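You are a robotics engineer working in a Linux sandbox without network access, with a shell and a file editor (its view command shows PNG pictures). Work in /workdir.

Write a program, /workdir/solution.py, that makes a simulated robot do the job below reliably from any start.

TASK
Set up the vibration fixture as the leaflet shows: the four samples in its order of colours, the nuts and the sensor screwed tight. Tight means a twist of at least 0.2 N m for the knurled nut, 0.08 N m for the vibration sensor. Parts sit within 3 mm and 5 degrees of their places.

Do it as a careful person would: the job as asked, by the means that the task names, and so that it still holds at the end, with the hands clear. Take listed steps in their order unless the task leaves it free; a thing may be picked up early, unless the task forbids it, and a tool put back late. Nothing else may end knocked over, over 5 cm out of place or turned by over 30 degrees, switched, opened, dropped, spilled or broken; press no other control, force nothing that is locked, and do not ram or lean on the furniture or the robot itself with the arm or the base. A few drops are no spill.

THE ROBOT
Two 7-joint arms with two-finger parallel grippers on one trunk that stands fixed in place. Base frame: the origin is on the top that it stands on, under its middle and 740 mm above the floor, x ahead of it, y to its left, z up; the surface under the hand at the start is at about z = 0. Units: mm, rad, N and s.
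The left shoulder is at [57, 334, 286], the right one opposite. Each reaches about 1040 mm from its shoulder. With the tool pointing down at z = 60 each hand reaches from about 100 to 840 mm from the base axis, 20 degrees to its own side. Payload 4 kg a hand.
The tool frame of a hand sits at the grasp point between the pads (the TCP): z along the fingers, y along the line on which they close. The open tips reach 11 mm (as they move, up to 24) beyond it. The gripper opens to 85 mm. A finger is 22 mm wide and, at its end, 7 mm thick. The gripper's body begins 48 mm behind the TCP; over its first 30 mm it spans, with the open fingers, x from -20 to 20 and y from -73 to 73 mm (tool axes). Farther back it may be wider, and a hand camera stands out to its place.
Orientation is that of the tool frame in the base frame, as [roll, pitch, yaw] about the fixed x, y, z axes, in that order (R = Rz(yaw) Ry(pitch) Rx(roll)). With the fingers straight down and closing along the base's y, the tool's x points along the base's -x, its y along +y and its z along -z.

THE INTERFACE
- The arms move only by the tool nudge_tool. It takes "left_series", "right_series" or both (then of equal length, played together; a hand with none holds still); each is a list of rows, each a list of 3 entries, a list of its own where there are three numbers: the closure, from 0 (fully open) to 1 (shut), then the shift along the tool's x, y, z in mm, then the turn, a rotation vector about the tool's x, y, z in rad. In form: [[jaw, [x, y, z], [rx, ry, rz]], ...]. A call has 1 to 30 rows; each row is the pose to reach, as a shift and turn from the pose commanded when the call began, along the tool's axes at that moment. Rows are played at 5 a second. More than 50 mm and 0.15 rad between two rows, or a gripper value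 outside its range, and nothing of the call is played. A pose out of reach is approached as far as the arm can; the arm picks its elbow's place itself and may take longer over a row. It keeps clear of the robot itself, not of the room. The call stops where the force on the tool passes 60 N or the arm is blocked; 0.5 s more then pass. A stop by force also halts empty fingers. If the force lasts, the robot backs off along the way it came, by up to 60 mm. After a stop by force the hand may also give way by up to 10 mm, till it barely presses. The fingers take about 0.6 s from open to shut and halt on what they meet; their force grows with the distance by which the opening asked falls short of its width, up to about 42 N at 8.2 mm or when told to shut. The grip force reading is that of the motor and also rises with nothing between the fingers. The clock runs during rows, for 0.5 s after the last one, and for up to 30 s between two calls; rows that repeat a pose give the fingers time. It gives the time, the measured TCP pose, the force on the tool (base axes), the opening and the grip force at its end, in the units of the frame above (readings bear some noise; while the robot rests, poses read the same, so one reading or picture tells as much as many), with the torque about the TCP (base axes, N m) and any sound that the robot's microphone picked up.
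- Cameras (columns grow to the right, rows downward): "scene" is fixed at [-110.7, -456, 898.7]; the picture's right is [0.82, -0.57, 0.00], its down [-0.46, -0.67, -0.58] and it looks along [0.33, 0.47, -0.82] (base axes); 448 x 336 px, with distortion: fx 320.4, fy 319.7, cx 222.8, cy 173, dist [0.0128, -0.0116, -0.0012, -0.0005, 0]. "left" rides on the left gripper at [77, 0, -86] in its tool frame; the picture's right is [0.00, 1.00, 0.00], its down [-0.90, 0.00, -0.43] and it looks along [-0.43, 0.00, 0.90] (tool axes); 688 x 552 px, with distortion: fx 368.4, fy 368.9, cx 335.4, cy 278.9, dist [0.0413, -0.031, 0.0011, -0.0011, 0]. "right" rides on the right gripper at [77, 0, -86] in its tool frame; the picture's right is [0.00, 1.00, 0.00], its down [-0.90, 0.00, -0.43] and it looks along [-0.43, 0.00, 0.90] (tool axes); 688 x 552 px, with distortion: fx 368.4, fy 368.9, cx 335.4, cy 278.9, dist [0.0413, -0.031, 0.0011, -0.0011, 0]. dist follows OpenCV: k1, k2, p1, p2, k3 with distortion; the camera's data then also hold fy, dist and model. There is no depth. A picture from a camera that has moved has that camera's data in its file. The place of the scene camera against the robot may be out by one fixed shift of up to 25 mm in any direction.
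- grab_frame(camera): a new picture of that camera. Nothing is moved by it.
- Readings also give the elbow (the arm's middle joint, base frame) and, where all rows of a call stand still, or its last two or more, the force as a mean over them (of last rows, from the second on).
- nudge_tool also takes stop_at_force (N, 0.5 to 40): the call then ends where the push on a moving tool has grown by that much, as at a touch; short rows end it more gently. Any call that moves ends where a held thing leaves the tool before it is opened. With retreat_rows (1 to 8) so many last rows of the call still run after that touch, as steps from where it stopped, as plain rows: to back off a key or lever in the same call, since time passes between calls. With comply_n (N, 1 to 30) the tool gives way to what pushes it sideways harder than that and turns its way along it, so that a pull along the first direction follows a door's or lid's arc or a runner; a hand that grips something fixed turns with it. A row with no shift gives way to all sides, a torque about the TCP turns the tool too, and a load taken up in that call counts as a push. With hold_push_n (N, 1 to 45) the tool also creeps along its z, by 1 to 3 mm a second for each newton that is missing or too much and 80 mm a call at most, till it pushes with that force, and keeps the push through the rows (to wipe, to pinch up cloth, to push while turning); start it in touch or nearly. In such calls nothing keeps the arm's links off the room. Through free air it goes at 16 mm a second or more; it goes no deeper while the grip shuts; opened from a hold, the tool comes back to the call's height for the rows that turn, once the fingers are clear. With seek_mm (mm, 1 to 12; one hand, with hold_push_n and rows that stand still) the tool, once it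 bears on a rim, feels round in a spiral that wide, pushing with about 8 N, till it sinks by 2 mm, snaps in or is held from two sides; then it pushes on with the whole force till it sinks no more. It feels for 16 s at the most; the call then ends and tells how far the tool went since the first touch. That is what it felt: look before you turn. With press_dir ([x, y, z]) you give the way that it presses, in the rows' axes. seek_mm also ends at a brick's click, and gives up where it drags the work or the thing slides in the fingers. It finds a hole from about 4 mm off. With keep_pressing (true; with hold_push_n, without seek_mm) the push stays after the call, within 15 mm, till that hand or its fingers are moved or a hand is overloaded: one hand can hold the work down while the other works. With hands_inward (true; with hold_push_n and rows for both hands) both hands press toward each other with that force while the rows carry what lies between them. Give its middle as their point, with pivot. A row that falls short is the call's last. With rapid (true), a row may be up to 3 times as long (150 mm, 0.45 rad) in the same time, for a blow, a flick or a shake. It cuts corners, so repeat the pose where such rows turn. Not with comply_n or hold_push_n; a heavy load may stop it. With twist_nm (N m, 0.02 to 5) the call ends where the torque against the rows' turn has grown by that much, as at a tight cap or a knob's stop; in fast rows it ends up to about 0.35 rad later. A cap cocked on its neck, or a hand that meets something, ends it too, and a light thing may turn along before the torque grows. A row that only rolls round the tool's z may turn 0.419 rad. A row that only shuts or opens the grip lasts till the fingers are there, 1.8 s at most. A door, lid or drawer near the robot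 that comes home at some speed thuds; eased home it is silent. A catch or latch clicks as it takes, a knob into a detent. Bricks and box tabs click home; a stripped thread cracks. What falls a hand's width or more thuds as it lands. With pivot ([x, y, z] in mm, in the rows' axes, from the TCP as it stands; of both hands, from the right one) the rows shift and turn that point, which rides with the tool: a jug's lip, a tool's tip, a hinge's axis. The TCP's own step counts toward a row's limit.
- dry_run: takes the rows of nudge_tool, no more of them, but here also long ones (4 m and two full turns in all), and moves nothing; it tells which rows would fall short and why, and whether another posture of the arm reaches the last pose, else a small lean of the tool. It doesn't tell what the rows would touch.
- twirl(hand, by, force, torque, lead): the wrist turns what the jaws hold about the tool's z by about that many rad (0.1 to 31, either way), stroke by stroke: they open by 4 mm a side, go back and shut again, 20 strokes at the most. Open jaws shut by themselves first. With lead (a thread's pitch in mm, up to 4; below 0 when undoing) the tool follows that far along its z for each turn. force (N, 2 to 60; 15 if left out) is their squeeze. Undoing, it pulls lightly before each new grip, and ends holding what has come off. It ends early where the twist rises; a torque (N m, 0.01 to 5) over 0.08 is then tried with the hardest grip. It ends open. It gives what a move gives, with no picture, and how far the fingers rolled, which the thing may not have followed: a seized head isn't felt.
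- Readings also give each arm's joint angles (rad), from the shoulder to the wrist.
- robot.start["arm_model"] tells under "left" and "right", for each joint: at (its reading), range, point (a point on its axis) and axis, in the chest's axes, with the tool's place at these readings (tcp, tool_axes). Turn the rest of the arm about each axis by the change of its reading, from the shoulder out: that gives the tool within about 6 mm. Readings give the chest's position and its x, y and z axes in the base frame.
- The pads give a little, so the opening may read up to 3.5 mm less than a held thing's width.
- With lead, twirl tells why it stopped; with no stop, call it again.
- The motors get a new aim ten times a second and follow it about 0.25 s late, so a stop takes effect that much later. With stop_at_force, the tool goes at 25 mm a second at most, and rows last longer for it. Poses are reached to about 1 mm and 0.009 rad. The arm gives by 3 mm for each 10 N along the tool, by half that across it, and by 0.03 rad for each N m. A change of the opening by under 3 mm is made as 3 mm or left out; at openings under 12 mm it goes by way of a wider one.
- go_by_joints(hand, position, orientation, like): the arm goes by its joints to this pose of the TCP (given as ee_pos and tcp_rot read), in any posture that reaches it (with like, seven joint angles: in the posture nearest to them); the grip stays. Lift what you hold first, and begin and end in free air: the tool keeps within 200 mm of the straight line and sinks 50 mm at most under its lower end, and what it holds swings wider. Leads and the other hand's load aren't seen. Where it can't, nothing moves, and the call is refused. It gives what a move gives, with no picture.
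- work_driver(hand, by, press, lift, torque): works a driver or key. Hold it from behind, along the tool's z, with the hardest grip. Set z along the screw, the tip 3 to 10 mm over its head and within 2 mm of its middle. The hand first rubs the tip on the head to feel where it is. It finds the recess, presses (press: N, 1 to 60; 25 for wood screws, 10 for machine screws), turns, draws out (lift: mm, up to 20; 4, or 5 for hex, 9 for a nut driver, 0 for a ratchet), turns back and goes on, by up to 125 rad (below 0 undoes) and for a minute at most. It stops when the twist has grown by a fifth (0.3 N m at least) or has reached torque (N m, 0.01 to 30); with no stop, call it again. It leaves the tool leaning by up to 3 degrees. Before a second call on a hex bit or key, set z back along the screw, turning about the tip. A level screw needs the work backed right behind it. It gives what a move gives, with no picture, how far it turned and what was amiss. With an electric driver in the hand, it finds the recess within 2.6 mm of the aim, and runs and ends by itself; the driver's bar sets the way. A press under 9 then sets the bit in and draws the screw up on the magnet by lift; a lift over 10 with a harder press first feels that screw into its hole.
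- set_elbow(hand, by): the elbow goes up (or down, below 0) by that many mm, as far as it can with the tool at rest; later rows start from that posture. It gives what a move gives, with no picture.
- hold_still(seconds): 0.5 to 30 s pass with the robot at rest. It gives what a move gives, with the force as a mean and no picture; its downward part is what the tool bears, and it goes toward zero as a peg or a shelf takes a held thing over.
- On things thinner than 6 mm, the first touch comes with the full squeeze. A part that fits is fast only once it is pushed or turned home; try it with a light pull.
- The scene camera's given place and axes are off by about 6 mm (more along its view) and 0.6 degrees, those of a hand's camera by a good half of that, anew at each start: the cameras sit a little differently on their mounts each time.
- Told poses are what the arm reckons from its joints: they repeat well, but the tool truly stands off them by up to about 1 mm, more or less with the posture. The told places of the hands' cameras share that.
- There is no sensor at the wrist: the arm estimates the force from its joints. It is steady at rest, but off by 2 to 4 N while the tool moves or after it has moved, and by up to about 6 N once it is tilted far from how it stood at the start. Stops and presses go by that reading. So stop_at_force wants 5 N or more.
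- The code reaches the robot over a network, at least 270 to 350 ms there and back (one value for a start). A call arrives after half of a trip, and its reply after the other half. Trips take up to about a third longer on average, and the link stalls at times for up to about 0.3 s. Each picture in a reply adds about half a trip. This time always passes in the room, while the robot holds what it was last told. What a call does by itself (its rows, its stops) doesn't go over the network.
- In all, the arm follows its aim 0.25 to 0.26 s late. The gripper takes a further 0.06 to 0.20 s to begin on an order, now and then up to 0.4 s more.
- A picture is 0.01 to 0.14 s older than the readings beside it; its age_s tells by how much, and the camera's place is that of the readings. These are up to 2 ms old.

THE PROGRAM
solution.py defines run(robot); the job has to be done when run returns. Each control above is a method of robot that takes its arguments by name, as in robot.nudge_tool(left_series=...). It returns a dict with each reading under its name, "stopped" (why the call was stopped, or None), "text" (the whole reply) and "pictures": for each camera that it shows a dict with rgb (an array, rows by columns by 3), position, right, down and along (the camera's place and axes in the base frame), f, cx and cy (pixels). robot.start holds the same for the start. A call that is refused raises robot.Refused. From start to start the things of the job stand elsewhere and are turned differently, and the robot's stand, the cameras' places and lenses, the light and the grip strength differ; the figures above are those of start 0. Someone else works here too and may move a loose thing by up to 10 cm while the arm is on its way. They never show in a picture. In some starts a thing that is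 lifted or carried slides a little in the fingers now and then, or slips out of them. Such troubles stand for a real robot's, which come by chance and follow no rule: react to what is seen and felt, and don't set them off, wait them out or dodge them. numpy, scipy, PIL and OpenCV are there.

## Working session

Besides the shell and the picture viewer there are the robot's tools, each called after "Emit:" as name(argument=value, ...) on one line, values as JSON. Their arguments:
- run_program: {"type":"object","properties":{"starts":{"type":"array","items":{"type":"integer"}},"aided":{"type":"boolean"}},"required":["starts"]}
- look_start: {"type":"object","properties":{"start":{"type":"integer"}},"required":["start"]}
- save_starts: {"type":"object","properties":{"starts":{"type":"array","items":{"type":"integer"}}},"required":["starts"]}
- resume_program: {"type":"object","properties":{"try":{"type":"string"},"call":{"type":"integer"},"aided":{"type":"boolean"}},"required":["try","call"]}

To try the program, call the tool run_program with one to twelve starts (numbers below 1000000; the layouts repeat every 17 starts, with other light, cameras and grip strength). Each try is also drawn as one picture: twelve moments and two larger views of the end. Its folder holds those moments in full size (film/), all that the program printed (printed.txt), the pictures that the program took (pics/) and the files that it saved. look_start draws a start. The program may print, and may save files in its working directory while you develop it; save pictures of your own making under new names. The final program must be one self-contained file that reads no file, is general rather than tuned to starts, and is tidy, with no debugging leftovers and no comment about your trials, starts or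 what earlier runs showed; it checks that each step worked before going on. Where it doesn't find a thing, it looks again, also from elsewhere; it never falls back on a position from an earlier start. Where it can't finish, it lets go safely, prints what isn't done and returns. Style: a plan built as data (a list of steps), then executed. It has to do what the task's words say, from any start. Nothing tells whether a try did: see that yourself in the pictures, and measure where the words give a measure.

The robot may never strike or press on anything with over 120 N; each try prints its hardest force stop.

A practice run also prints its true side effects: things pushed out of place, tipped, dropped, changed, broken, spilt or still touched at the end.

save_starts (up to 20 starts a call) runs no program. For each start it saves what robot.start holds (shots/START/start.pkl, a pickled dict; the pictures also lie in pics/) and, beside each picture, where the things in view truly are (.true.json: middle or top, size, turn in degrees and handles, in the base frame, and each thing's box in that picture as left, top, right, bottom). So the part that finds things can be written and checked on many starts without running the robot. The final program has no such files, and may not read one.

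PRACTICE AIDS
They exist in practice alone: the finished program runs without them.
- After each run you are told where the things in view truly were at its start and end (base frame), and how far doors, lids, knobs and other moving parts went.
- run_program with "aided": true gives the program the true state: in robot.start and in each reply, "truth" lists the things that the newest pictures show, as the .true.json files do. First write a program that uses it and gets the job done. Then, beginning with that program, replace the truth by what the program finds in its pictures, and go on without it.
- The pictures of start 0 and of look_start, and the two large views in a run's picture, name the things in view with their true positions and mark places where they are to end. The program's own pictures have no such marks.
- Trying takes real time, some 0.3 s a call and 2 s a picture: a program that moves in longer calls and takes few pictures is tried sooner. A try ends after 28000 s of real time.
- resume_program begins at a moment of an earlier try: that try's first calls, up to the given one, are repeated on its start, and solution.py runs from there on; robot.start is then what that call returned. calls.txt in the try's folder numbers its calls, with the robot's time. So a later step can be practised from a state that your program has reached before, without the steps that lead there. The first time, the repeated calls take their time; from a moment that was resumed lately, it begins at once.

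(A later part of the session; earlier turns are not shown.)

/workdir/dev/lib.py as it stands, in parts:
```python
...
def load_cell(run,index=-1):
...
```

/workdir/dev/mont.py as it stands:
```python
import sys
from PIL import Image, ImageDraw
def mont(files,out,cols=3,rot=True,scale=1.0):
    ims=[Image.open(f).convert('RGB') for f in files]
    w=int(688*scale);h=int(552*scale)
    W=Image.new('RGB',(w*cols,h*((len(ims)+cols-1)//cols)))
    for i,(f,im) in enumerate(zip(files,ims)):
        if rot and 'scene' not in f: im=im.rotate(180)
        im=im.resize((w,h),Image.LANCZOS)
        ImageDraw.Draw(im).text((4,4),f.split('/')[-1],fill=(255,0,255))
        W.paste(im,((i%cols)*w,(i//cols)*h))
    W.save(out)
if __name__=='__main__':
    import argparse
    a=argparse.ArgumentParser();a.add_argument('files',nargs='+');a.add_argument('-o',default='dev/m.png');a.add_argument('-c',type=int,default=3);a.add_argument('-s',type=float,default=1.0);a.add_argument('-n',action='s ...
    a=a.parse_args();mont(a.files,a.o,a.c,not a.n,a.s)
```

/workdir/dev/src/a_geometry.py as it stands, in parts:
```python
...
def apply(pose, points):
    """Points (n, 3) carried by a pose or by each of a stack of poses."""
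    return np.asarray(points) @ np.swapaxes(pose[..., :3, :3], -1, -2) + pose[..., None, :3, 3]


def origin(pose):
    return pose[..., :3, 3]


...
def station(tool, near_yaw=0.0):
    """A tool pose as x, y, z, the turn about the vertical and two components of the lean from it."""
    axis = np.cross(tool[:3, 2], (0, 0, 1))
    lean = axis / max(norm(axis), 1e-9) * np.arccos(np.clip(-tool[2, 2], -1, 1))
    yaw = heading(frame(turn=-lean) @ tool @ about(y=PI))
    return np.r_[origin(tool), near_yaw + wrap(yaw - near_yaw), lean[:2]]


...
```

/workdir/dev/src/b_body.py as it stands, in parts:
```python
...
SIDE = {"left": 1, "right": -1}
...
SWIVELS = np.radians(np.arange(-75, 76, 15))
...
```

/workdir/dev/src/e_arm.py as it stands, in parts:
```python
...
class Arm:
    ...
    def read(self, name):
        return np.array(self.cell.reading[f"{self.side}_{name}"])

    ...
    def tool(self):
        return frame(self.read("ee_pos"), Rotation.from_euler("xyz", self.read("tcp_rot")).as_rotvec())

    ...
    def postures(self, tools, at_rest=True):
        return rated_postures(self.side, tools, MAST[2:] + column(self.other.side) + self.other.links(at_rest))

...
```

Emit:
run_program(starts=[18,36,21,22,23,24,25,28,32,33], aided=true)

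```text
start 18: the program ran to its end; ended at 195 s after 87 calls; force stops 0; side effects: none; picture: runs/008_start18/film.png
truly, at the start (base frame, mm): vee saddle middle [274.0, 233.0, 10.0], turned -15.0 degrees; clamp bar middle [288.0, 352.0, 6.0], turned -2.0 degrees; vee saddle middle [241.0, 301.0, 10.0], turned -1.0 degrees; clamp bar middle [324.0, 446.0, 6.0], turned 5.0 degrees; red mated pair middle [377.0, -396.0, 13.0], turned 85.0 degrees; blue mated pair middle [425.0, -198.0, 13.0], turned 176.0 degrees; white mated pair middle [310.0, -322.0, 13.0], turned -86.0 degrees; green mated pair middle [315.0, -162.0, 13.0], turned -31.0 degrees; sensor block middle [29.0, -188.0, 14.0], turned 172.0 degrees; lot tag middle [447.0, -319.0, 31.0], turned -82.0 degrees; knurled nut middle [141.0, -349.0, 8.0], turned -98.0 degrees; knurled nut middle [433.0, -48.0, 8.0], turned -55.0 degrees; knurled nut middle [146.0, -110.0, 8.0], turned -84.0 degrees; vibration sensor middle [100.0, 4.0, 9.0], turned -113.0 degrees; leaflet middle [588.0, 158.0, 133.0], turned -90.0 degrees; tag holder middle [447.0, -319.0, 12.0], turned -82.0 degrees
truly, at the end (base frame, mm): vee saddle middle [274.0, 233.0, 10.0], turned -15.0 degrees; clamp bar middle [288.0, 352.0, 6.0], turned -2.0 degrees; vee saddle middle [241.0, 301.0, 10.0], turned -1.0 degrees; clamp bar middle [324.0, 446.0, 6.0], turned 5.0 degrees; red mated pair middle [377.0, -396.0, 13.0], turned 85.0 degrees; blue mated pair middle [425.0, -198.0, 13.0], turned 176.0 degrees; white mated pair middle [310.0, -322.0, 13.0], turned -86.0 degrees; green mated pair middle [315.0, -162.0, 13.0], turned -31.0 degrees; sensor block middle [29.0, -188.0, 14.0], turned 172.0 degrees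; lot tag middle [447.0, -319.0, 31.0], turned -82.0 degrees; knurled nut middle [141.0, -349.0, 8.0], turned -98.0 degrees; knurled nut middle [433.0, -48.0, 8.0], turned -55.0 degrees; knurled nut middle [146.0, -110.0, 8.0], turned -84.0 degrees; vibration sensor middle [100.0, 4.0, 9.0], turned -113.0 degrees

start 36: the program crashed; ended at 2 s after 1 calls; force stops 0; side effects: none; picture: runs/008_start36/film.png
truly, at the start (base frame, mm): vee saddle middle [345.0, -167.0, 10.0], turned -92.0 degrees; clamp bar middle [170.0, 84.0, 6.0], turned 2.0 degrees; vee saddle middle [310.0, -11.0, 10.0], turned -5.0 degrees; clamp bar middle [80.0, 195.0, 6.0], turned -38.0 degrees; red mated pair middle [181.0, -498.0, 13.0], turned -113.0 degrees; blue mated pair middle [356.0, -337.0, 13.0], turned -99.0 degrees; white mated pair middle [215.0, -633.0, 13.0], turned 35.0 degrees; green mated pair middle [440.0, -580.0, 13.0], turned 158.0 degrees; sensor block middle [343.0, -573.0, 14.0], turned -108.0 degrees; lot tag middle [354.0, -480.0, 31.0], turned -106.0 degrees; knurled nut middle [103.0, -95.0, 8.0], turned 147.0 degrees; knurled nut middle [113.0, -405.0, 8.0], turned 136.0 degrees; knurled nut middle [91.0, -199.0, 8.0], turned 92.0 degrees; knurled nut middle [114.0, -580.0, 8.0], turned -1.0 degrees; vibration sensor middle [6.0, -489.0, 9.0], turned 136.0 degrees; leaflet middle [537.0, -54.0, 133.0], turned -88.0 degrees
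truly, at the end (base frame, mm): vee saddle middle [345.0, -167.0, 10.0], turned -92.0 degrees; clamp bar middle [170.0, 84.0, 6.0], turned 2.0 degrees; vee saddle middle [310.0, -11.0, 10.0], turned -5.0 degrees; clamp bar middle [80.0, 195.0, 6.0], turned -38.0 degrees; red mated pair middle [181.0, -498.0, 13.0], turned -113.0 degrees; blue mated pair middle [356.0, -337.0, 13.0], turned -99.0 degrees; white mated pair middle [215.0, -633.0, 13.0], turned 35.0 degrees; green mated pair middle [440.0, -580.0, 13.0], turned 158.0 degrees; sensor block middle [343.0, -573.0, 14.0], turned -108.0 degrees; lot tag middle [354.0, -480.0, 31.0], turned -106.0 degrees; knurled nut middle [103.0, -95.0, 8.0], turned 147.0 degrees; knurled nut middle [113.0, -405.0, 8.0], turned 136.0 degrees; knurled nut middle [91.0, -199.0, 8.0], turned 92.0 degrees; knurled nut middle [114.0, -580.0, 8.0], turned -1.0 degrees; vibration sensor middle [6.0, -489.0, 9.0], turned 136.0 degrees; leaflet middle [537.0, -54.0, 133.0], turned -88.0 degrees
Traceback (most recent call last):
  File "solution.py", line 1025, in run
    for a in c.arms.values(): a.line(shift(z=HIGH+20-origin(a.tool)[2])@a.tool)
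                              ~~~~~~^^^^^^^^^^^^^^^^^^^^^^^^^^^^^^^^^^^^^^^^^^^
  File "solution.py", line 769, in line
    return self.play(glide(self.tool, *goals, step=step), **options)
           ~~~~~~~~~^^^^^^^^^^^^^^^^^^^^^^^^^^^^^^^^^^^^^^^^^^^^^^^^
  File "solution.py", line 765, in play
    raise Trouble(f"the {self.side} arm fell short")
<run_path>.Trouble: the left arm fell short

start 21: the program ran to its end; ended at 213 s after 99 calls; force stops 0; side effects: none; picture: runs/008_start21/film.png
truly, at the start (base frame, mm): vee saddle middle [417.0, 59.0, 10.0], turned 79.0 degrees; clamp bar middle [250.0, 352.0, 6.0], turned 7.0 degrees; vee saddle middle [297.0, 284.0, 10.0], turned 0.0 degrees; clamp bar middle [209.0, 484.0, 6.0], turned -43.0 degrees; red mated pair middle [552.0, -300.0, 13.0], turned -30.0 degrees; blue mated pair middle [23.0, -165.0, 13.0], turned 162.0 degrees; white mated pair middle [449.0, -182.0, 13.0], turned 11.0 degrees; green mated pair middle [258.0, -208.0, 13.0], turned 90.0 degrees; sensor block middle [194.0, -291.0, 14.0], turned -64.0 degrees; lot tag middle [367.0, -281.0, 31.0], turned -61.0 degrees; knurled nut middle [253.0, -290.0, 8.0], turned -53.0 degrees; knurled nut middle [330.0, -374.0, 8.0], turned -165.0 degrees; knurled nut middle [154.0, -11.0, 8.0], turned -4.0 degrees; vibration sensor middle [322.0, -93.0, 9.0], turned 75.0 degrees; leaflet middle [578.0, 182.0, 133.0], turned -88.0 degrees; tag holder middle [367.0, -281.0, 12.0], turned -61.0 degrees
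truly, at the end (base frame, mm): vee saddle middle [417.0, 59.0, 10.0], turned 79.0 degrees; clamp bar middle [250.0, 352.0, 6.0], turned 7.0 degrees; vee saddle middle [297.0, 284.0, 10.0], turned 0.0 degrees; clamp bar middle [209.0, 484.0, 6.0], turned -43.0 degrees; blue mated pair middle [23.0, -165.0, 13.0], turned 162.0 degrees; white mated pair middle [449.0, -182.0, 13.0], turned 11.0 degrees; green mated pair middle [258.0, -208.0, 13.0], turned 90.0 degrees; sensor block middle [194.0, -291.0, 14.0], turned -64.0 degrees; lot tag middle [367.0, -281.0, 31.0], turned -61.0 degrees; knurled nut middle [253.0, -290.0, 8.0], turned -53.0 degrees; knurled nut middle [330.0, -374.0, 8.0], turned -165.0 degrees; vibration sensor middle [322.0, -93.0, 9.0], turned 75.0 degrees

start 22: the program ran to its end; ended at 207 s after 101 calls; force stops 0; side effects: none; picture: runs/008_start22/film.png
truly, at the start (base frame, mm): vee saddle middle [189.0, 212.0, 10.0], turned 178.0 degrees; clamp bar middle [321.0, 346.0, 6.0], turned -1.0 degrees; vee saddle middle [272.0, 285.0, 10.0], turned -1.0 degrees; clamp bar middle [229.0, 444.0, 6.0], turned -165.0 degrees; red mated pair middle [277.0, -201.0, 13.0], turned -16.0 degrees; blue mated pair middle [33.0, -177.0, 13.0], turned -40.0 degrees; white mated pair middle [482.0, -281.0, 13.0], turned -176.0 degrees; green mated pair middle [381.0, -395.0, 13.0], turned -72.0 degrees; sensor block middle [405.0, 136.0, 14.0], turned 154.0 degrees; lot tag middle [390.0, -300.0, 31.0], turned -80.0 degrees; knurled nut middle [406.0, -92.0, 8.0], turned 107.0 degrees; knurled nut middle [77.0, -25.0, 8.0], turned -83.0 degrees; knurled nut middle [116.0, 36.0, 8.0], turned 28.0 degrees; knurled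 nut middle [253.0, -315.0, 8.0], turned 115.0 degrees; vibration sensor middle [136.0, -263.0, 9.0], turned 55.0 degrees; leaflet middle [559.0, 64.0, 133.0], turned -89.0 degrees
truly, at the end (base frame, mm): vee saddle middle [189.0, 212.0, 10.0], turned 178.0 degrees; clamp bar middle [321.0, 346.0, 6.0], turned -1.0 degrees; vee saddle middle [272.0, 285.0, 10.0], turned -1.0 degrees; clamp bar middle [229.0, 444.0, 6.0], turned -165.0 degrees; white mated pair middle [482.0, -281.0, 13.0], turned -176.0 degrees; green mated pair middle [381.0, -395.0, 13.0], turned -72.0 degrees; sensor block middle [405.0, 136.0, 14.0], turned 154.0 degrees; lot tag middle [390.0, -300.0, 31.0], turned -80.0 degrees; knurled nut middle [406.0, -92.0, 8.0], turned 107.0 degrees

start 23: the program ran to its end; ended at 257 s after 136 calls; force stops 0; side effects: none; picture: runs/008_start23/film.png
truly, at the start (base frame, mm): vee saddle middle [671.0, 289.0, 10.0], turned -32.0 degrees; clamp bar middle [488.0, 300.0, 6.0], turned -25.0 degrees; vee saddle middle [396.0, 267.0, 10.0], turned -51.0 degrees; clamp bar middle [708.0, 405.0, 6.0], turned -57.0 degrees; red mated pair middle [-71.0, -182.0, 13.0], turned 32.0 degrees; blue mated pair middle [151.0, 235.0, 13.0], turned -131.0 degrees; white mated pair middle [109.0, -65.0, 13.0], turned 172.0 degrees; green mated pair middle [-53.0, 120.0, 13.0], turned 116.0 degrees; sensor block middle [353.0, 6.0, 14.0], turned 28.0 degrees; lot tag middle [123.0, -222.0, 31.0], turned -154.0 degrees; knurled nut middle [106.0, 104.0, 8.0], turned 130.0 degrees; knurled nut middle [20.0, 239.0, 8.0], turned -173.0 degrees; knurled nut middle [280.0, -159.0, 8.0], turned 133.0 degrees; vibration sensor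 middle [48.0, -137.0, 9.0], turned -30.0 degrees; leaflet middle [527.0, -46.0, 133.0], turned -128.0 degrees
truly, at the end (base frame, mm): vee saddle middle [671.0, 289.0, 10.0], turned -32.0 degrees; clamp bar middle [488.0, 300.0, 6.0], turned -25.0 degrees; vee saddle middle [396.0, 267.0, 10.0], turned -51.0 degrees; clamp bar middle [708.0, 405.0, 6.0], turned -57.0 degrees; red mated pair middle [-71.0, -182.0, 13.0], turned 32.0 degrees; blue mated pair middle [151.0, 235.0, 13.0], turned -131.0 degrees; white mated pair middle [109.0, -65.0, 13.0], turned 172.0 degrees; green mated pair middle [-53.0, 120.0, 13.0], turned 116.0 degrees; sensor block middle [353.0, 6.0, 14.0], turned 28.0 degrees; lot tag middle [123.0, -222.0, 31.0], turned -154.0 degrees; knurled nut middle [106.0, 104.0, 8.0], turned 130.0 degrees; knurled nut middle [20.0, 239.0, 8.0], turned -173.0 degrees; knurled nut middle [280.0, -159.0, 8.0], turned 133.0 degrees; knurled nut middle [238.0, -361.0, 8.0], turned -151.0 degrees; vibration sensor middle [48.0, -137.0, 9.0], turned -30.0 degrees; leaflet middle [527.0, -46.0, 133.0], turned -128.0 degrees
the right arm stopped in row 18 (right hand): the arm was blocked (upper arm on something outside); the commanded pose is now the measured one
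the right arm stopped in row 3 (right hand): the arm was blocked; the commanded pose is now the measured one
go_by_joints was refused: it found no way there; nothing moved
go_by_joints was refused: it found no way there; nothing moved
go_by_joints was refused: it found no way there; nothing moved

start 24: the program ran to its end; ended at 198 s after 90 calls; force stops 0; side effects: none; picture: runs/008_start24/film.png
truly, at the start (base frame, mm): vee saddle middle [234.0, 208.0, 10.0], turned -163.0 degrees; clamp bar middle [327.0, 333.0, 6.0], turned 0.0 degrees; vee saddle middle [321.0, 293.0, 10.0], turned 0.0 degrees; clamp bar middle [286.0, 486.0, 6.0], turned -161.0 degrees; red mated pair middle [252.0, -180.0, 13.0], turned -11.0 degrees; blue mated pair middle [214.0, -314.0, 13.0], turned 142.0 degrees; white mated pair middle [280.0, -435.0, 13.0], turned 97.0 degrees; green mated pair middle [355.0, -170.0, 13.0], turned -75.0 degrees; sensor block middle [427.0, 116.0, 14.0], turned 58.0 degrees; lot tag middle [337.0, -297.0, 31.0], turned -63.0 degrees; knurled nut middle [404.0, -31.0, 8.0], turned 132.0 degrees; knurled nut middle [-7.0, -259.0, 8.0], turned -30.0 degrees; knurled nut middle [401.0, -87.0, 8.0], turned 100.0 degrees; vibration sensor middle [406.0, -334.0, 9.0], turned 137.0 degrees; leaflet middle [574.0, 142.0, 133.0], turned -88.0 degrees; tag holder middle [337.0, -297.0, 12.0], turned -63.0 degrees
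truly, at the end (base frame, mm): vee saddle middle [234.0, 208.0, 10.0], turned -163.0 degrees; clamp bar middle [327.0, 333.0, 6.0], turned 0.0 degrees; vee saddle middle [321.0, 293.0, 10.0], turned 0.0 degrees; clamp bar middle [286.0, 486.0, 6.0], turned -161.0 degrees; red mated pair middle [252.0, -180.0, 13.0], turned -11.0 degrees; blue mated pair middle [214.0, -314.0, 13.0], turned 142.0 degrees; white mated pair middle [280.0, -435.0, 13.0], turned 97.0 degrees; green mated pair middle [355.0, -170.0, 13.0], turned -75.0 degrees; lot tag middle [337.0, -297.0, 31.0], turned -63.0 degrees; knurled nut middle [404.0, -31.0, 8.0], turned 132.0 degrees; knurled nut middle [-7.0, -259.0, 8.0], turned -30.0 degrees; knurled nut middle [401.0, -87.0, 8.0], turned 100.0 degrees; vibration sensor middle [406.0, -334.0, 9.0], turned 137.0 degrees; leaflet middle [574.0, 142.0, 133.0], turned -88.0 degrees

start 25: the program ran to its end; ended at 183 s after 79 calls; force stops 0; side effects: none; picture: runs/008_start25/film.png
truly, at the start (base frame, mm): vee saddle middle [237.0, 268.0, 10.0], turned 159.0 degrees; clamp bar middle [281.0, 408.0, 6.0], turned -3.0 degrees; vee saddle middle [260.0, 341.0, 10.0], turned 0.0 degrees; clamp bar middle [258.0, 581.0, 6.0], turned -13.0 degrees; red mated pair middle [43.0, -130.0, 13.0], turned -144.0 degrees; blue mated pair middle [324.0, -242.0, 13.0], turned 164.0 degrees; white mated pair middle [177.0, -37.0, 13.0], turned -93.0 degrees; green mated pair middle [210.0, -107.0, 13.0], turned -77.0 degrees; sensor block middle [371.0, 128.0, 14.0], turned 160.0 degrees; lot tag middle [246.0, -227.0, 31.0], turned -68.0 degrees; knurled nut middle [361.0, 67.0, 8.0], turned -178.0 degrees; knurled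 nut middle [136.0, -219.0, 8.0], turned 114.0 degrees; knurled nut middle [355.0, 5.0, 8.0], turned -103.0 degrees; vibration sensor middle [276.0, -398.0, 9.0], turned -86.0 degrees; leaflet middle [524.0, 198.0, 133.0], turned -91.0 degrees; tag holder middle [246.0, -227.0, 12.0], turned -68.0 degrees
truly, at the end (base frame, mm): vee saddle middle [237.0, 268.0, 10.0], turned 159.0 degrees; clamp bar middle [281.0, 408.0, 6.0], turned -3.0 degrees; vee saddle middle [260.0, 341.0, 10.0], turned 0.0 degrees; clamp bar middle [258.0, 581.0, 6.0], turned -13.0 degrees; red mated pair middle [43.0, -130.0, 13.0], turned -144.0 degrees; blue mated pair middle [324.0, -242.0, 13.0], turned 164.0 degrees; white mated pair middle [177.0, -37.0, 13.0], turned -93.0 degrees; green mated pair middle [210.0, -107.0, 13.0], turned -77.0 degrees; sensor block middle [371.0, 128.0, 14.0], turned 160.0 degrees; lot tag middle [246.0, -227.0, 31.0], turned -68.0 degrees; knurled nut middle [361.0, 67.0, 8.0], turned -178.0 degrees; knurled nut middle [136.0, -219.0, 8.0], turned 114.0 degrees; knurled nut middle [355.0, 5.0, 8.0], turned -103.0 degrees; vibration sensor middle [276.0, -398.0, 9.0], turned -86.0 degrees; leaflet middle [524.0, 198.0, 133.0], turned -91.0 degrees

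start 28: the program ran to its end; ended at 235 s after 123 calls; force stops 0; side effects: none; picture: runs/008_start28/film.png
truly, at the start (base frame, mm): vee saddle middle [249.0, 236.0, 10.0], turned 9.0 degrees; clamp bar middle [274.0, 423.0, 6.0], turned 161.0 degrees; vee saddle middle [300.0, 309.0, 10.0], turned 8.0 degrees; clamp bar middle [424.0, 99.0, 6.0], turned 87.0 degrees; red mated pair middle [410.0, -102.0, 13.0], turned 3.0 degrees; blue mated pair middle [132.0, 32.0, 13.0], turned -4.0 degrees; white mated pair middle [228.0, -373.0, 13.0], turned 35.0 degrees; green mated pair middle [293.0, -201.0, 13.0], turned -22.0 degrees; lot tag middle [450.0, -262.0, 31.0], turned -111.0 degrees; knurled nut middle [33.0, -163.0, 8.0], turned -176.0 degrees; knurled nut middle [404.0, -379.0, 8.0], turned 67.0 degrees; knurled nut middle [70.0, -108.0, 8.0], turned 132.0 degrees; vibration sensor middle [197.0, -111.0, 9.0], turned -173.0 degrees; tag holder middle [450.0, -262.0, 12.0], turned -111.0 degrees; leaflet middle [574.0, 130.0, 133.0], turned -90.0 degrees
truly, at the end (base frame, mm): vee saddle middle [249.0, 236.0, 10.0], turned 9.0 degrees; clamp bar middle [274.0, 423.0, 6.0], turned 161.0 degrees; vee saddle middle [300.0, 309.0, 10.0], turned 8.0 degrees; red mated pair middle [410.0, -102.0, 13.0], turned 3.0 degrees; blue mated pair middle [132.0, 32.0, 13.0], turned -4.0 degrees; white mated pair middle [228.0, -373.0, 13.0], turned 35.0 degrees; green mated pair middle [293.0, -201.0, 13.0], turned -22.0 degrees; sensor block middle [180.0, -199.0, 14.0], turned -152.0 degrees; lot tag middle [450.0, -262.0, 31.0], turned -111.0 degrees; knurled nut middle [205.0, -267.0, 8.0], turned -105.0 degrees; knurled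 nut middle [33.0, -163.0, 8.0], turned -176.0 degrees; knurled nut middle [404.0, -379.0, 8.0], turned 67.0 degrees; knurled nut middle [70.0, -108.0, 8.0], turned 132.0 degrees; vibration sensor middle [197.0, -111.0, 9.0], turned -173.0 degrees; tag holder middle [450.0, -262.0, 12.0], turned -111.0 degrees
the left arm fell short
the left hand finds no way up

start 32: the program crashed; ended at 1 s after 1 calls; force stops 0; side effects: none; picture: runs/008_start32/film.png
truly, at the start (base frame, mm): vee saddle middle [304.0, 356.0, 10.0], turned -156.0 degrees; clamp bar middle [206.0, 180.0, 6.0], turned 5.0 degrees; vee saddle middle [260.0, 86.0, 10.0], turned -9.0 degrees; clamp bar middle [328.0, 249.0, 6.0], turned 170.0 degrees; red mated pair middle [-5.0, -196.0, 13.0], turned -124.0 degrees; blue mated pair middle [177.0, -446.0, 13.0], turned 99.0 degrees; white mated pair middle [316.0, -573.0, 13.0], turned -141.0 degrees; green mated pair middle [198.0, -350.0, 13.0], turned -117.0 degrees; sensor block middle [423.0, -301.0, 14.0], turned 166.0 degrees; lot tag middle [317.0, -446.0, 31.0], turned -63.0 degrees; knurled nut middle [86.0, -111.0, 8.0], turned -176.0 degrees; knurled nut middle [143.0, -538.0, 8.0], turned 41.0 degrees; knurled nut middle [399.0, -362.0, 8.0], turned -43.0 degrees; knurled nut middle [359.0, -267.0, 8.0], turned -88.0 degrees; vibration sensor middle [-21.0, -330.0, 9.0], turned -146.0 degrees; leaflet middle [492.0, -26.0, 133.0], turned -91.0 degrees
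truly, at the end (base frame, mm): vee saddle middle [304.0, 356.0, 10.0], turned -156.0 degrees; clamp bar middle [206.0, 180.0, 6.0], turned 5.0 degrees; vee saddle middle [260.0, 86.0, 10.0], turned -9.0 degrees; clamp bar middle [328.0, 249.0, 6.0], turned 170.0 degrees; red mated pair middle [-5.0, -196.0, 13.0], turned -124.0 degrees; blue mated pair middle [177.0, -446.0, 13.0], turned 99.0 degrees; white mated pair middle [316.0, -573.0, 13.0], turned -141.0 degrees; green mated pair middle [198.0, -350.0, 13.0], turned -117.0 degrees; sensor block middle [423.0, -301.0, 14.0], turned 166.0 degrees; lot tag middle [317.0, -446.0, 31.0], turned -63.0 degrees; knurled nut middle [86.0, -111.0, 8.0], turned -176.0 degrees; knurled nut middle [143.0, -538.0, 8.0], turned 41.0 degrees; knurled nut middle [399.0, -362.0, 8.0], turned -43.0 degrees; knurled nut middle [359.0, -267.0, 8.0], turned -88.0 degrees; vibration sensor middle [-21.0, -330.0, 9.0], turned -146.0 degrees; tag holder middle [317.0, -446.0, 12.0], turned -63.0 degrees
Traceback (most recent call last):
  File "solution.py", line 1025, in run
    for a in c.arms.values(): a.line(shift(z=HIGH+20-origin(a.tool)[2])@a.tool)
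                              ~~~~~~^^^^^^^^^^^^^^^^^^^^^^^^^^^^^^^^^^^^^^^^^^^
  File "solution.py", line 769, in line
    return self.play(glide(self.tool, *goals, step=step), **options)
           ~~~~~~~~~^^^^^^^^^^^^^^^^^^^^^^^^^^^^^^^^^^^^^^^^^^^^^^^^
  File "solution.py", line 765, in play
    raise Trouble(f"the {self.side} arm fell short")
<run_path>.Trouble: the left arm fell short

start 33: the program ran to its end; ended at 224 s after 106 calls; force stops 0; side effects: none; picture: runs/008_start33/film.png
truly, at the start (base frame, mm): vee saddle middle [224.0, 272.0, 10.0], turned 41.0 degrees; clamp bar middle [537.0, 311.0, 6.0], turned -45.0 degrees; vee saddle middle [456.0, 290.0, 10.0], turned -60.0 degrees; clamp bar middle [606.0, 350.0, 6.0], turned -35.0 degrees; red mated pair middle [231.0, -91.0, 13.0], turned -132.0 degrees; blue mated pair middle [-24.0, 104.0, 13.0], turned 151.0 degrees; white mated pair middle [126.0, -143.0, 13.0], turned -40.0 degrees; green mated pair middle [-76.0, -153.0, 13.0], turned 36.0 degrees; sensor block middle [-101.0, -17.0, 14.0], turned -39.0 degrees; lot tag middle [152.0, -257.0, 31.0], turned -127.0 degrees; knurled nut middle [119.0, 33.0, 8.0], turned -90.0 degrees; knurled nut middle [441.0, 33.0, 8.0], turned -76.0 degrees; knurled nut middle [30.0, -140.0, 8.0], turned -15.0 degrees; knurled nut middle [238.0, -202.0, 8.0], turned 151.0 degrees; vibration sensor middle [307.0, -90.0, 9.0], turned -61.0 degrees; leaflet middle [559.0, -57.0, 133.0], turned -133.0 degrees
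truly, at the end (base frame, mm): vee saddle middle [224.0, 272.0, 10.0], turned 41.0 degrees; vee saddle middle [456.0, 290.0, 10.0], turned -60.0 degrees; red mated pair middle [231.0, -91.0, 13.0], turned -132.0 degrees; blue mated pair middle [-24.0, 104.0, 13.0], turned 151.0 degrees; white mated pair middle [126.0, -143.0, 13.0], turned -40.0 degrees; green mated pair middle [-76.0, -153.0, 13.0], turned 36.0 degrees; sensor block middle [-101.0, -17.0, 14.0], turned -39.0 degrees; lot tag middle [152.0, -257.0, 31.0], turned -127.0 degrees; knurled nut middle [119.0, 33.0, 8.0], turned -90.0 degrees; knurled nut middle [30.0, -140.0, 8.0], turned -15.0 degrees; knurled nut middle [238.0, -202.0, 8.0], turned 151.0 degrees; vibration sensor middle [307.0, -90.0, 9.0], turned -61.0 degrees; tag holder middle [152.0, -257.0, 12.0], turned -127.0 degrees; leaflet middle [559.0, -57.0, 133.0], turned -133.0 degrees
the left hand finds no way to [-200.  -62.  346.]
the left hand finds no way to [-203.  -34.  320.]
```

```bash
cd /workdir; for d in runs/008*; do echo $d $(grep -E "\] (plate|leaflet|left|right|scan)" $d/log.txt | cut -c8- | tr -s ' '); done
```

```text
runs/008_start18 plate [298.88 46.83 18. ] -0.029742754952088918 1 leaflet [193.07 111.27 -18. ] 0.029742754952088925 left 4 [ 0.88 -1.43 2.21] [-0.16 0.28 -0.1 ] [299.48 50.16 16.98] [0.03 0. 0.22] right 4 [-0.44 0.6 -5.1 ] [-0.2 0.45 -0.19] [299.82 50.51 20.1 ] [0.07 0. 0.08] scan 10 146.65509819984436 [87]
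runs/008_start21 plate [300.15 50.9 18. ] -0.244631252647484 1 leaflet [181.36 128.53 -18. ] 2.244631252647484 left 4 [-0.09 -5.43 2.91] [-0.49 -0.05 -0.31] [300.07 50.38 15.94] [-0.02 -0. 0.19] right 5 [-3.95 5.91 7.34] [ 0.54 -0.01 0.09] [301.58 49.64 16.09] [-0. 0.04 -0.09] scan 10 165.35055661201477 [99]
runs/008_start22 plate [297.82 50.47 18. ] -0.086590024244891 1 leaflet [165.18 12.1 -18. ] 1.086590024244891 left 4 [ 0.4 -2.56 4.73] [-0.39 -0.36 0.01] [300.32 48.36 16.85] [-0.09 -0.01 0. ] right 5 [2.02 2.01 8.71] [ 0.08 -0.09 0.01] [300.78 49.27 16.01] [-0.02 -0.01 -0. ] scan 10 160.5870168209076 [101]
runs/008_start23 plate [317.23 103.91 18. ] -45.33716056571967 1 leaflet [158.87 31.56 -18. ] 7.337160565719663 left 4 [ 2.02 -1.53 4.89] [-0.38 0.15 -0.28] [317.53 105.51 18.54] [ -0. 0.02 -45.03] right 4 [-1.3 -3.39 -4.78] [0.47 0.1 0.22] [318.16 105.56 19.21] [ -0.07 0. -44.99] scan 12 204.129985332489 [136]
runs/008_start24 plate [298.56 45.2 18. ] -0.18954737383497808 1 leaflet [179.18 94.04 -18. ] 2.1895473738349773 left 4 [ 2.23 0.43 -6.37] [-0.38 0.22 -0.29] [300.3 51.35 18.05] [ 0.02 -0.01 0.38] right 4 [ 6.22 -0.14 -2.81] [ 0.34 -0.16 -0.29] [300.02 50.4 18.71] [ 0.05 -0.01 0.16] scan 11 150.41344046592712 [90]
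runs/008_start25 plate [248.83 99.45 18. ] -0.14234213971514292 1 leaflet [178.94 100.67 -18. ] -0.8576578602848571 left 4 [0.7 0.75 1.35] [-0.05 -0.16 0.31] [250.63 99.84 18.44] [ 0.04 0. -0.48] right 4 [0.04 0.09 6.15] [ 0.11 0.26 -0.01] [250.63 99.41 17.93] [ 0.01 -0.01 -0.04] scan 9 140.0464596748352 [79]
runs/008_start28 plate [301.72 46.64 18. ] 0.0838797872592865 1 leaflet [176.4 83.1 -18. ] -0.08387978725928649 left 4 [ 3.88 -0.56 -2.83] [ 0.15 -0.02 0.06] [299.69 50.48 19.99] [-0.01 0.01 0.1 ] right 4 [-0.74 1.52 4.32] [ 0.44 -0.19 0.01] [299.91 50.34 19.62] [-0.03 -0.02 -0.01] scan 10 184.3820550441742 [123]
runs/008_start32
runs/008_start33 plate [316.99 108.93 18. ] -45.020984930525636 1 leaflet [192.5 50.52 -18. ] 2.020984930525638 left 4 [-0.61 -0.53 2.69] [-0.38 -0.21 0.03] [318.54 105.37 19.34] [ 0.05 -0.01 -45.21] right 4 [ 0.01 -2. 1.2 ] [0.28 0.04 0.39] [317.93 105.26 17.99] [ -0.01 -0.02 -45.26] scan 13 181.00771403312683 [106]
runs/008_start36
```

```bash
cd /workdir; grep -n -B6 -A7 "upper arm" runs/008_start23/log.txt | cut -c1-170; grep -B3 -A3 "out of reach\|dry" runs/008_start28/log.txt | cut -c1-200 | head -24; ls runs/008_start23/film; python3 dev/mont.py -n -c 3 -s 0.9 -o dev/m1.png $(ls runs/008_start23/film/* | sed -n '5,10p')
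```

```text
[   82] 52 nudge [('r', 8)] {} 1.6s t=107 [ 215.4 -599.2  480.9] F [ 2.  -0.9 -0.1] w 85.3 0.0  
[   84] 54 nudge [('l', 14)] {} 2.2s t=111 [ 48.5 502.6 348.2] F [-0.1 -0.5  1.4] w 85.3 0.0  
[   86] 55 PIC 13 left scan
[   86] 56 dry left hand would fall short: row 6, 13, 14, 15, 16, 17, 18, 19, 20 (row 6: joint 6 at its end (1 is at the shoulder); short by 7.0 mm and 0.0 rad; another postur
[   90] 58 nudge [('l', 22)] {} 3.4s t=118 [  89.9 -168.7  320.3] F [ 0.8 -0.6  0.3] w 85.3 0.1  
[   91] 59 PIC 14 left scan
[   92] 60 dry left hand would fall short: row 20 (row 20: joint 1, 6 at its end (1 is at the shoulder); short by 42.0 mm and 0.087 rad; another posture of the arm reaches the
[   93] 61 dry left hand would fall short: row 21, 22 (row 21: joint 1, 6 at its end (1 is at the shoulder); short by 43.0 mm and 0.07 rad; another posture of the arm reaches 
[   93] 62 dry left hand would fall short: row 21, 22, 23, 24, 25 (row 21: joint 1, 6 at its end (1 is at the shoulder); short by 5.0 mm and 0.0 rad; another posture of the ar
[   94] 63 dry left hand would fall short: row 22, 23 (row 22: joint 1 at its end (1 is at the shoulder); short by 43.0 mm and 0.087 rad; another posture of the arm reaches th
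[   94] 64 dry left hand would fall short: row 23, 24 (row 23: joint 1, 6 at its end (1 is at the shoulder); short by 43.0 mm and 0.052 rad; another posture of the arm reaches
[   94] 65 dry left hand would fall short: row 24, 25 (row 24: joint 1, 6 at its end (1 is at the shoulder); short by 42.0 mm and 0.052 rad; another posture of the arm reaches
[   96] 66 dry left hand would fall short: row 23, 24 (row 23: joint 1 at its end (1 is at the shoulder); short by 16.0 mm and 0.017 rad; another posture of the arm reaches th
[   96] 67 dry left hand would fall short: row 24 (row 24: joint 1, 6 at its end (1 is at the shoulder); short by 39.0 mm and 0.087 rad; another posture of the arm reaches the
[   97] 69 nudge [('l', 3)] {} 1.0s t=124 [  90.6 -168.2  430.4] F [-0.8  0.8 -0.2] w 85.3 0.2  
[  102] 70 go_by [] {'hand': 'left', 'position': [330.0, 200.0, 470.0], 'orientation': [-3.1415926535897927, 0.0, -1.4415926535897934], 'like': [0.44872334401072406, -0.01358879147655495, 2.8132752712
[  106] 72 nudge [('l', 22)] {} 3.2s t=137 [518.6 464.3 382.5] F [-1.5  0.1  0.2] w 85.3 0.0  
[  107] 73 nudge [('l', 8)] {} 1.5s t=140 [587.7 558.6 347.8] F [-0.5 -1.4  0.9] w 85.3 0.0  
[  108] 74 PIC 15 left scan
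[  111] 75 dry left hand would fall short: row 25, 26, 27, 28, 29 (row 25: the arm would meet the other arm; short by 24.0 mm and 0.087 rad; another posture of the arm reaches
[  115] 77 nudge [('l', 22)] {} 3.3s t=147 [427.9 267.3 372.7] F [-0.4  0.4 -0.1] w 85.3 0.0  
[  118] 78 nudge [('l', 22)] {} 3.3s t=152 [268.8 -24.1 402.3] F [-0.5  1.5  0.8] w 85.3 0.1  
[  121] 79 nudge [('l', 20)] {} 3.0s t=157 [-146.8 -292.9  300.3] F [-0.5  0.1  0.8] w 85.3 0.0  
[  123] 81 nudge [('l', 7)] {} 2.0s t=160 [-161.6 -266.9  242. ] F [-0.1 -1.3 -0.3] w 85.3 0.0  
00_0s.png
01_27s.png
02_39s.png
03_59s.png
04_79s.png
05_90s.png
06_113s.png
07_133s.png
08_163s.png
09_198s.png
10_225s.png
11_257s.png
```

View /workdir/dev/m1.png

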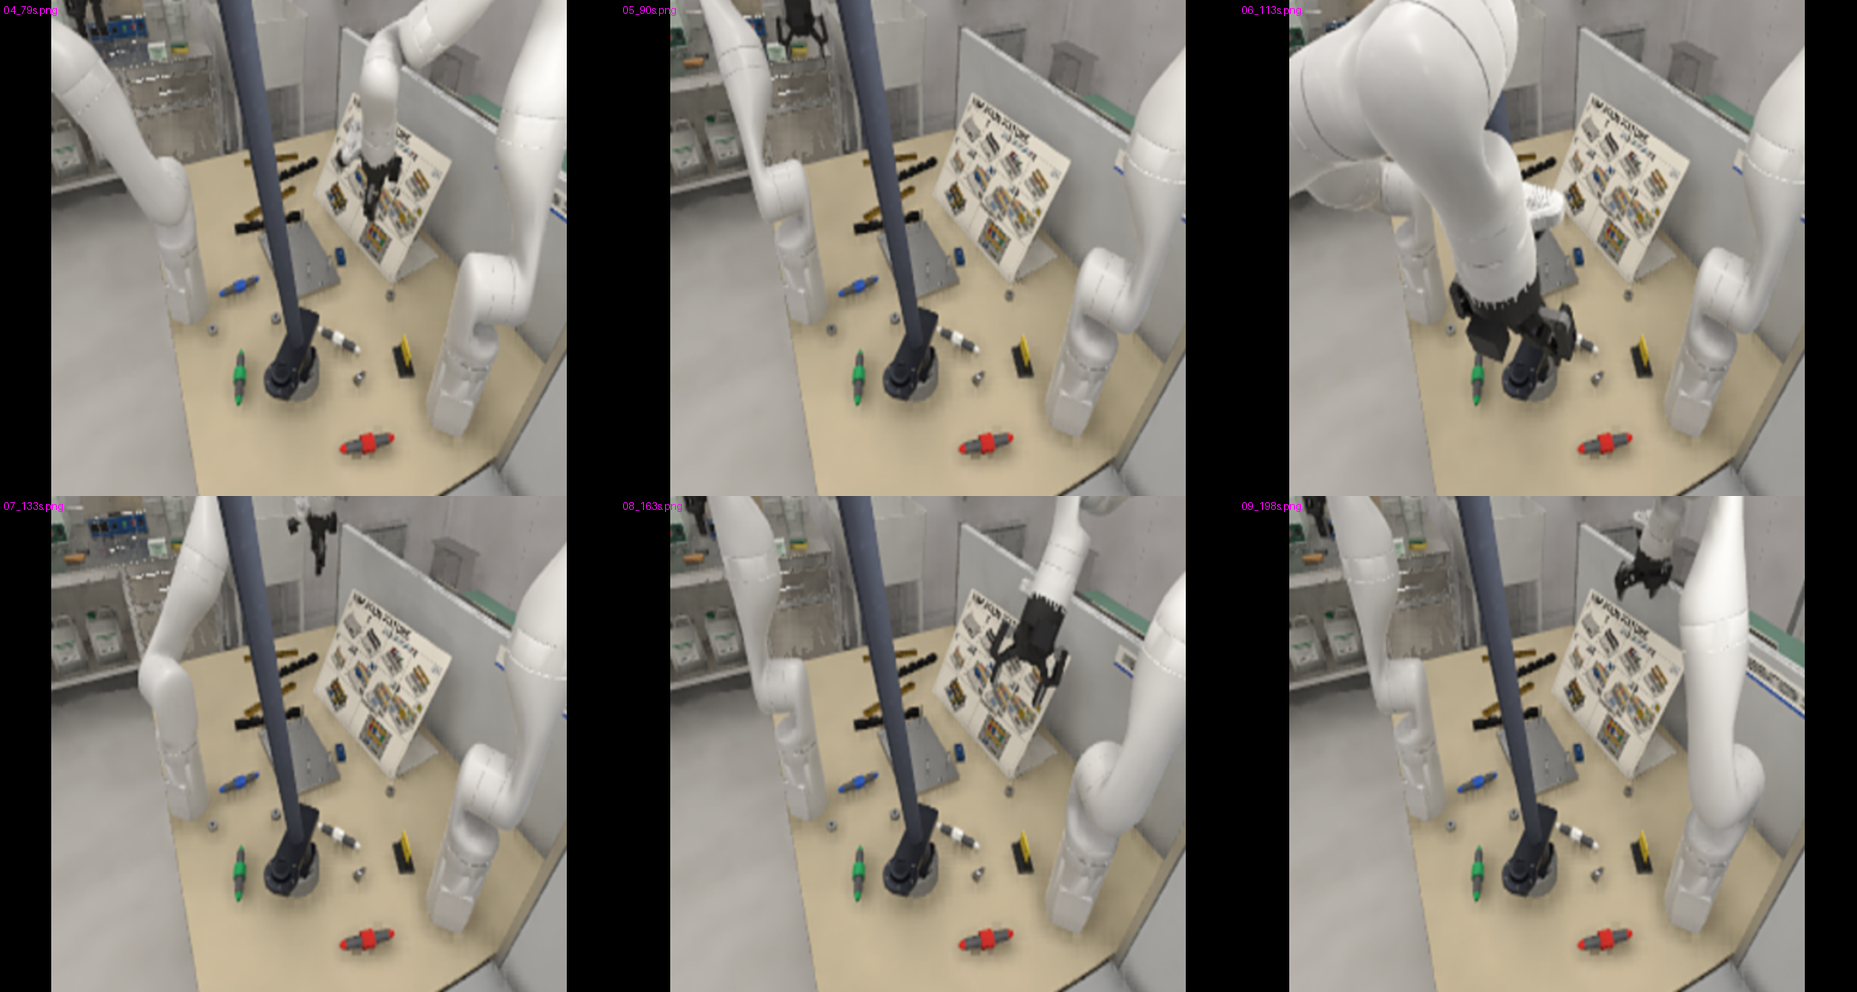

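```bash
cd /workdir; grep -n -B3 -A3 "was blocked" runs/008_start23/log.txt | cut -c1-150; cat > dev/t.py <<'E'
exec(open('dev/lib.py').read())
import glob
S=[]
for d in sorted(glob.glob('runs/00[78]*/cell.pkl')):
    c,V=load_cell(d.split('/')[1]); 
    for v in V:
        c.reading=v.reading; a=v.arm; j,e,w=postures(a.side,a.tool[None]); k=norm(e[0]-a.read('elbow'),axis=1).argmin(); st=a.postures(a.tool[None])[0][0]
        S.append((a.side,np.degrees(SWIVELS[k]),np.degrees(SWIVELS[st.argmin()]),norm(e[0,k]-a.read('elbow')),a.read('elbow')[2],a.read('joint angles')[1]))
for h in SIDE:
    a=np.array([s[1:] for s in S if s[0]==h]); print(h,dict(zip(*[x.tolist() for x in np.unique(a[:,0].round(),return_counts=True)])),np.percentile(a[:,2],(50,90,100)),np.percentile(a[:,3],(0,5,50)),(a[:,4]<0).mean())
c,V=load_cell('008_start23')
for v in V[-7:]: c.reading=v.reading; print(v.call,v.arm.side,station(v.tool),apply(inv(c.plate),[v.arm.read('elbow'),origin(v.tool)]).ravel(),v.arm.read('joint angles'))
E
python3 dev/t.py
```

```text
left {-75.0: 9, -60.0: 4, -45.0: 7, -30.0: 12, -15.0: 23, 0.0: 21, 15.0: 10, 30.0: 4, 45.0: 1, 60.0: 4, 75.0: 4} [ 15.25  31.22 274.81] [348.9  508.47 651.1 ] 0.29292929292929293
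right {-75.0: 6, -60.0: 7, -45.0: 14, -30.0: 16, -15.0: 21, 0.0: 6, 15.0: 13, 30.0: 6, 45.0: 3, 60.0: 3, 75.0: 3} [ 16.79  32.15 193.93] [427.1 519.1 626.6] 0.7040816326530612
80 right [ 181.8  -369.2   322.8     2.62   -0.34    0.2 ] [ 131.29 -610.28  669.81  239.35 -432.52  302.98] [-2.16  0.29 -2.61  2.09  0.35  1.65 -1.04]
85 left [684.1  398.6  322.5   -3.08   0.4   -0.26] [-138.19  103.58  612.97   51.74  465.6   303.82] [ 0.25  0.6   0.31  1.1   0.24  1.21 -0.13]
90 right [577.2  -75.7  319.9   -2.61   0.27  -0.47] [  69.8  -327.97  650.27  311.47   54.6   300.63] [-2.11 -0.41 -2.21  1.61 -0.67  0.83  0.66]
93 right [ 184.2  -121.1   323.1    -0.99    0.02    0.49] [  84.65 -442.    682.23   65.64 -255.37  303.56] [-1.93 -0.14 -2.42  1.81 -0.33  1.66  1.72]
97 right [-205.9    20.7   320.2     0.01    0.     -0.3 ] [ -69.47 -564.89  632.25 -310.5  -430.89  300.61] [-0.51 -0.51 -2.6   1.24  0.    1.62  1.02]
103 left [ 300.1  -262.4   265.2    -2.62   -0.29    0.53] [  -6.43  -22.34  522.87  247.48 -273.28  245.57] [ 0.8   0.92 -0.35  0.76 -0.33  1.53 -1.51]
136 left [ 315.4  -216.9   321.7    -1.57   -0.     -0.4 ] [-166.35 -309.33  522.49  226.16 -230.36  302.13] [-1.37 -0.9  -1.77  0.97 -0.63  1.51 -2.34]
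```

```bash
cd /workdir; awk '$2+0>=97 || $3+0>=97' runs/008_start23/log.txt | tail -42 | cut -c1-135 | grep -v PIC | head -34; grep -n -i "stop\|block" runs/008_start23/calls.txt | cut -c1-250
```

```text
[  158] 92 nudge [('r', 22)] {} 3.4s t=204 [ 184.2 -121.1  323.1] F [0.4 2.2 1.2] w 85.2 0.2  
[  167] 95 nudge [('r', 22)] {} 4.8s t=213 [-189.4    0.8  272.9] F [0.4 2.5 4.5] w 85.2 0.1  
[  168] 96 nudge [('r', 3)] {} 1.3s t=214 [-205.9   20.7  320.2] F [-0.1  1.1  1.6] w 85.2 0.1  
[  173] 99 nudge [('r', 22)] {} 3.2s t=220 [  30.8 -330.4  409.7] F [1.3 2.4 1.7] w 85.2 0.0  
[  176] 100 nudge [('r', 17)] {} 2.9s t=225 [ 213.7 -601.3  480.1] F [0.1 1.9 3.1] w 85.2 0.0  
[  180] 102 nudge [('l', 20)] {} 3.4s t=231 [ 300.1 -262.4  265.2] F [-0.6 -2.1  0.6] w 85.2 0.1  
[  185] 105 nudge [('l', 20)] {} 3.6s t=237 [210.3 600.9 476.3] F [-1.  -4.   0.1] w 85.2 0.1  
[  186] 106 dry right hand would fall short: row 9, 10, 11, 12, 13, 14, 15 (row 9: joint 1, 3 at its end (1 is at the shoulder); short 
[  186] 107 dry right hand would fall short: row 10, 11, 12, 13, 14, 15, 16, 17, 18, 19, 20 (row 10: joint 1, 3 at its end (1 is at the
[  186] 108 dry right hand would fall short: row 7, 8, 9, 10, 11, 12, 13, 14, 15, 16, 17, 18, 19, 20, 21, 22 (row 7: joint 1, 3 at its 
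[  187] 109 dry right hand would fall short: row 7, 8, 9, 10, 11, 12, 13, 14, 15, 16, 17, 18, 19, 20, 21, 22, 23, 24, 25, 26, 27 (row 7
[  187] 110 dry right hand would fall short: row 7, 8, 9, 10, 11, 12, 13, 14, 15, 16, 17, 18, 19, 20, 21, 22, 23, 24, 25, 26, 27 (row 7
[  188] 111 dry right hand would fall short: row 7, 8, 14, 15, 16, 17, 18, 19, 20 (row 7: joint 1, 3 at its end (1 is at the shoulder);
[  188] 112 dry right hand would fall short: row 15, 16, 17, 18, 19 (row 15: joint 1, 3 at its end (1 is at the shoulder); short by 21.
[  188] 113 dry right hand would fall short: row 15, 16, 17, 18, 19 (row 15: joint 1, 3 at its end (1 is at the shoulder); short by 20.
[  189] 114 go_by_joints REFUSED go_by_joints was refused: it found no way there; nothing moved
[  189] 115 dry right hand would fall short: row 10, 11, 12, 13, 14, 15, 16, 17, 18, 19, 20, 21 (row 10: joint 1, 3 at its end (1 is at
[  189] 116 dry right hand would fall short: row 11, 12, 13, 14, 15, 16, 17, 18, 19, 20, 21, 22, 23, 24, 25, 26, 27 (row 11: joint 1, 3
[  190] 117 dry right hand would fall short: row 8, 9, 10, 11, 12, 13, 14, 15, 16, 17, 18, 19, 20, 21, 22, 23, 24, 25, 26, 27, 28 (row 
[  190] 118 dry right hand would fall short: row 7, 8, 9, 10, 11, 12, 13, 14, 15, 16, 17, 18, 19, 20, 21, 22, 23, 24, 25, 26, 27, 28, 2
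[  190] 119 dry right hand would fall short: row 7, 8, 9, 10, 11, 12, 13, 14, 15, 16, 17, 18, 19, 20, 21, 22, 23, 24, 25, 26, 27, 28, 2
[  191] 120 dry right hand would fall short: row 10, 11, 12, 13, 14, 15, 16, 17, 18, 19, 20, 21, 22, 23, 24 (row 10: joint 1, 3 at its 
[  191] 121 dry right hand would fall short: row 9, 10, 11, 12, 13, 14, 15, 16, 17, 18, 19, 20, 21, 22, 23, 24, 25 (row 9: joint 1, 3 a
[  192] 122 dry right hand would fall short: row 14, 15, 16, 17, 18, 19, 20, 21, 22, 23, 24, 25 (row 14: joint 1, 3 at its end (1 is at
[  192] 123 go_by_joints REFUSED go_by_joints was refused: it found no way there; nothing moved
[  193] 124 dry right hand would fall short: row 10, 11, 12, 13 (row 10: joint 1, 3 at its end (1 is at the shoulder); short by 35.0 mm
[  193] 125 dry right hand would fall short: row 11, 12, 13, 14, 15, 16, 17 (row 11: joint 1, 3 at its end (1 is at the shoulder); shor
[  193] 126 dry right hand would fall short: row 21, 22, 23, 24, 25, 26, 27, 28, 29, 30 (row 21: joint 1, 3 at its end (1 is at the sho
[  194] 127 dry right hand would fall short: row 8, 9, 10, 11, 12, 13, 14, 15, 16, 17, 18, 19, 20 (row 8: joint 1, 3 at its end (1 is a
[  194] 128 dry right hand would fall short: row 8, 9, 10, 11, 12, 13, 14, 15, 16, 17, 18, 19, 20, 21, 22, 23, 24, 25 (row 8: joint 1, 
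[  194] 129 dry right hand would fall short: row 8, 9, 10, 11, 12, 13, 14, 15, 16, 17, 18, 19, 20, 21, 22, 23, 24, 25 (row 8: joint 1, 
[  195] 130 dry right hand would fall short: row 10, 11, 12, 13, 14, 15, 16, 17, 18 (row 10: joint 1, 3 at its end (1 is at the shoulde
[  195] 131 dry right hand would fall short: row 9, 10, 11, 12, 13, 14, 15, 16, 17, 18, 19 (row 9: joint 1, 3 at its end (1 is at the s
[  196] 132 go_by_joints REFUSED go_by_joints was refused: it found no way there; nothing moved
```

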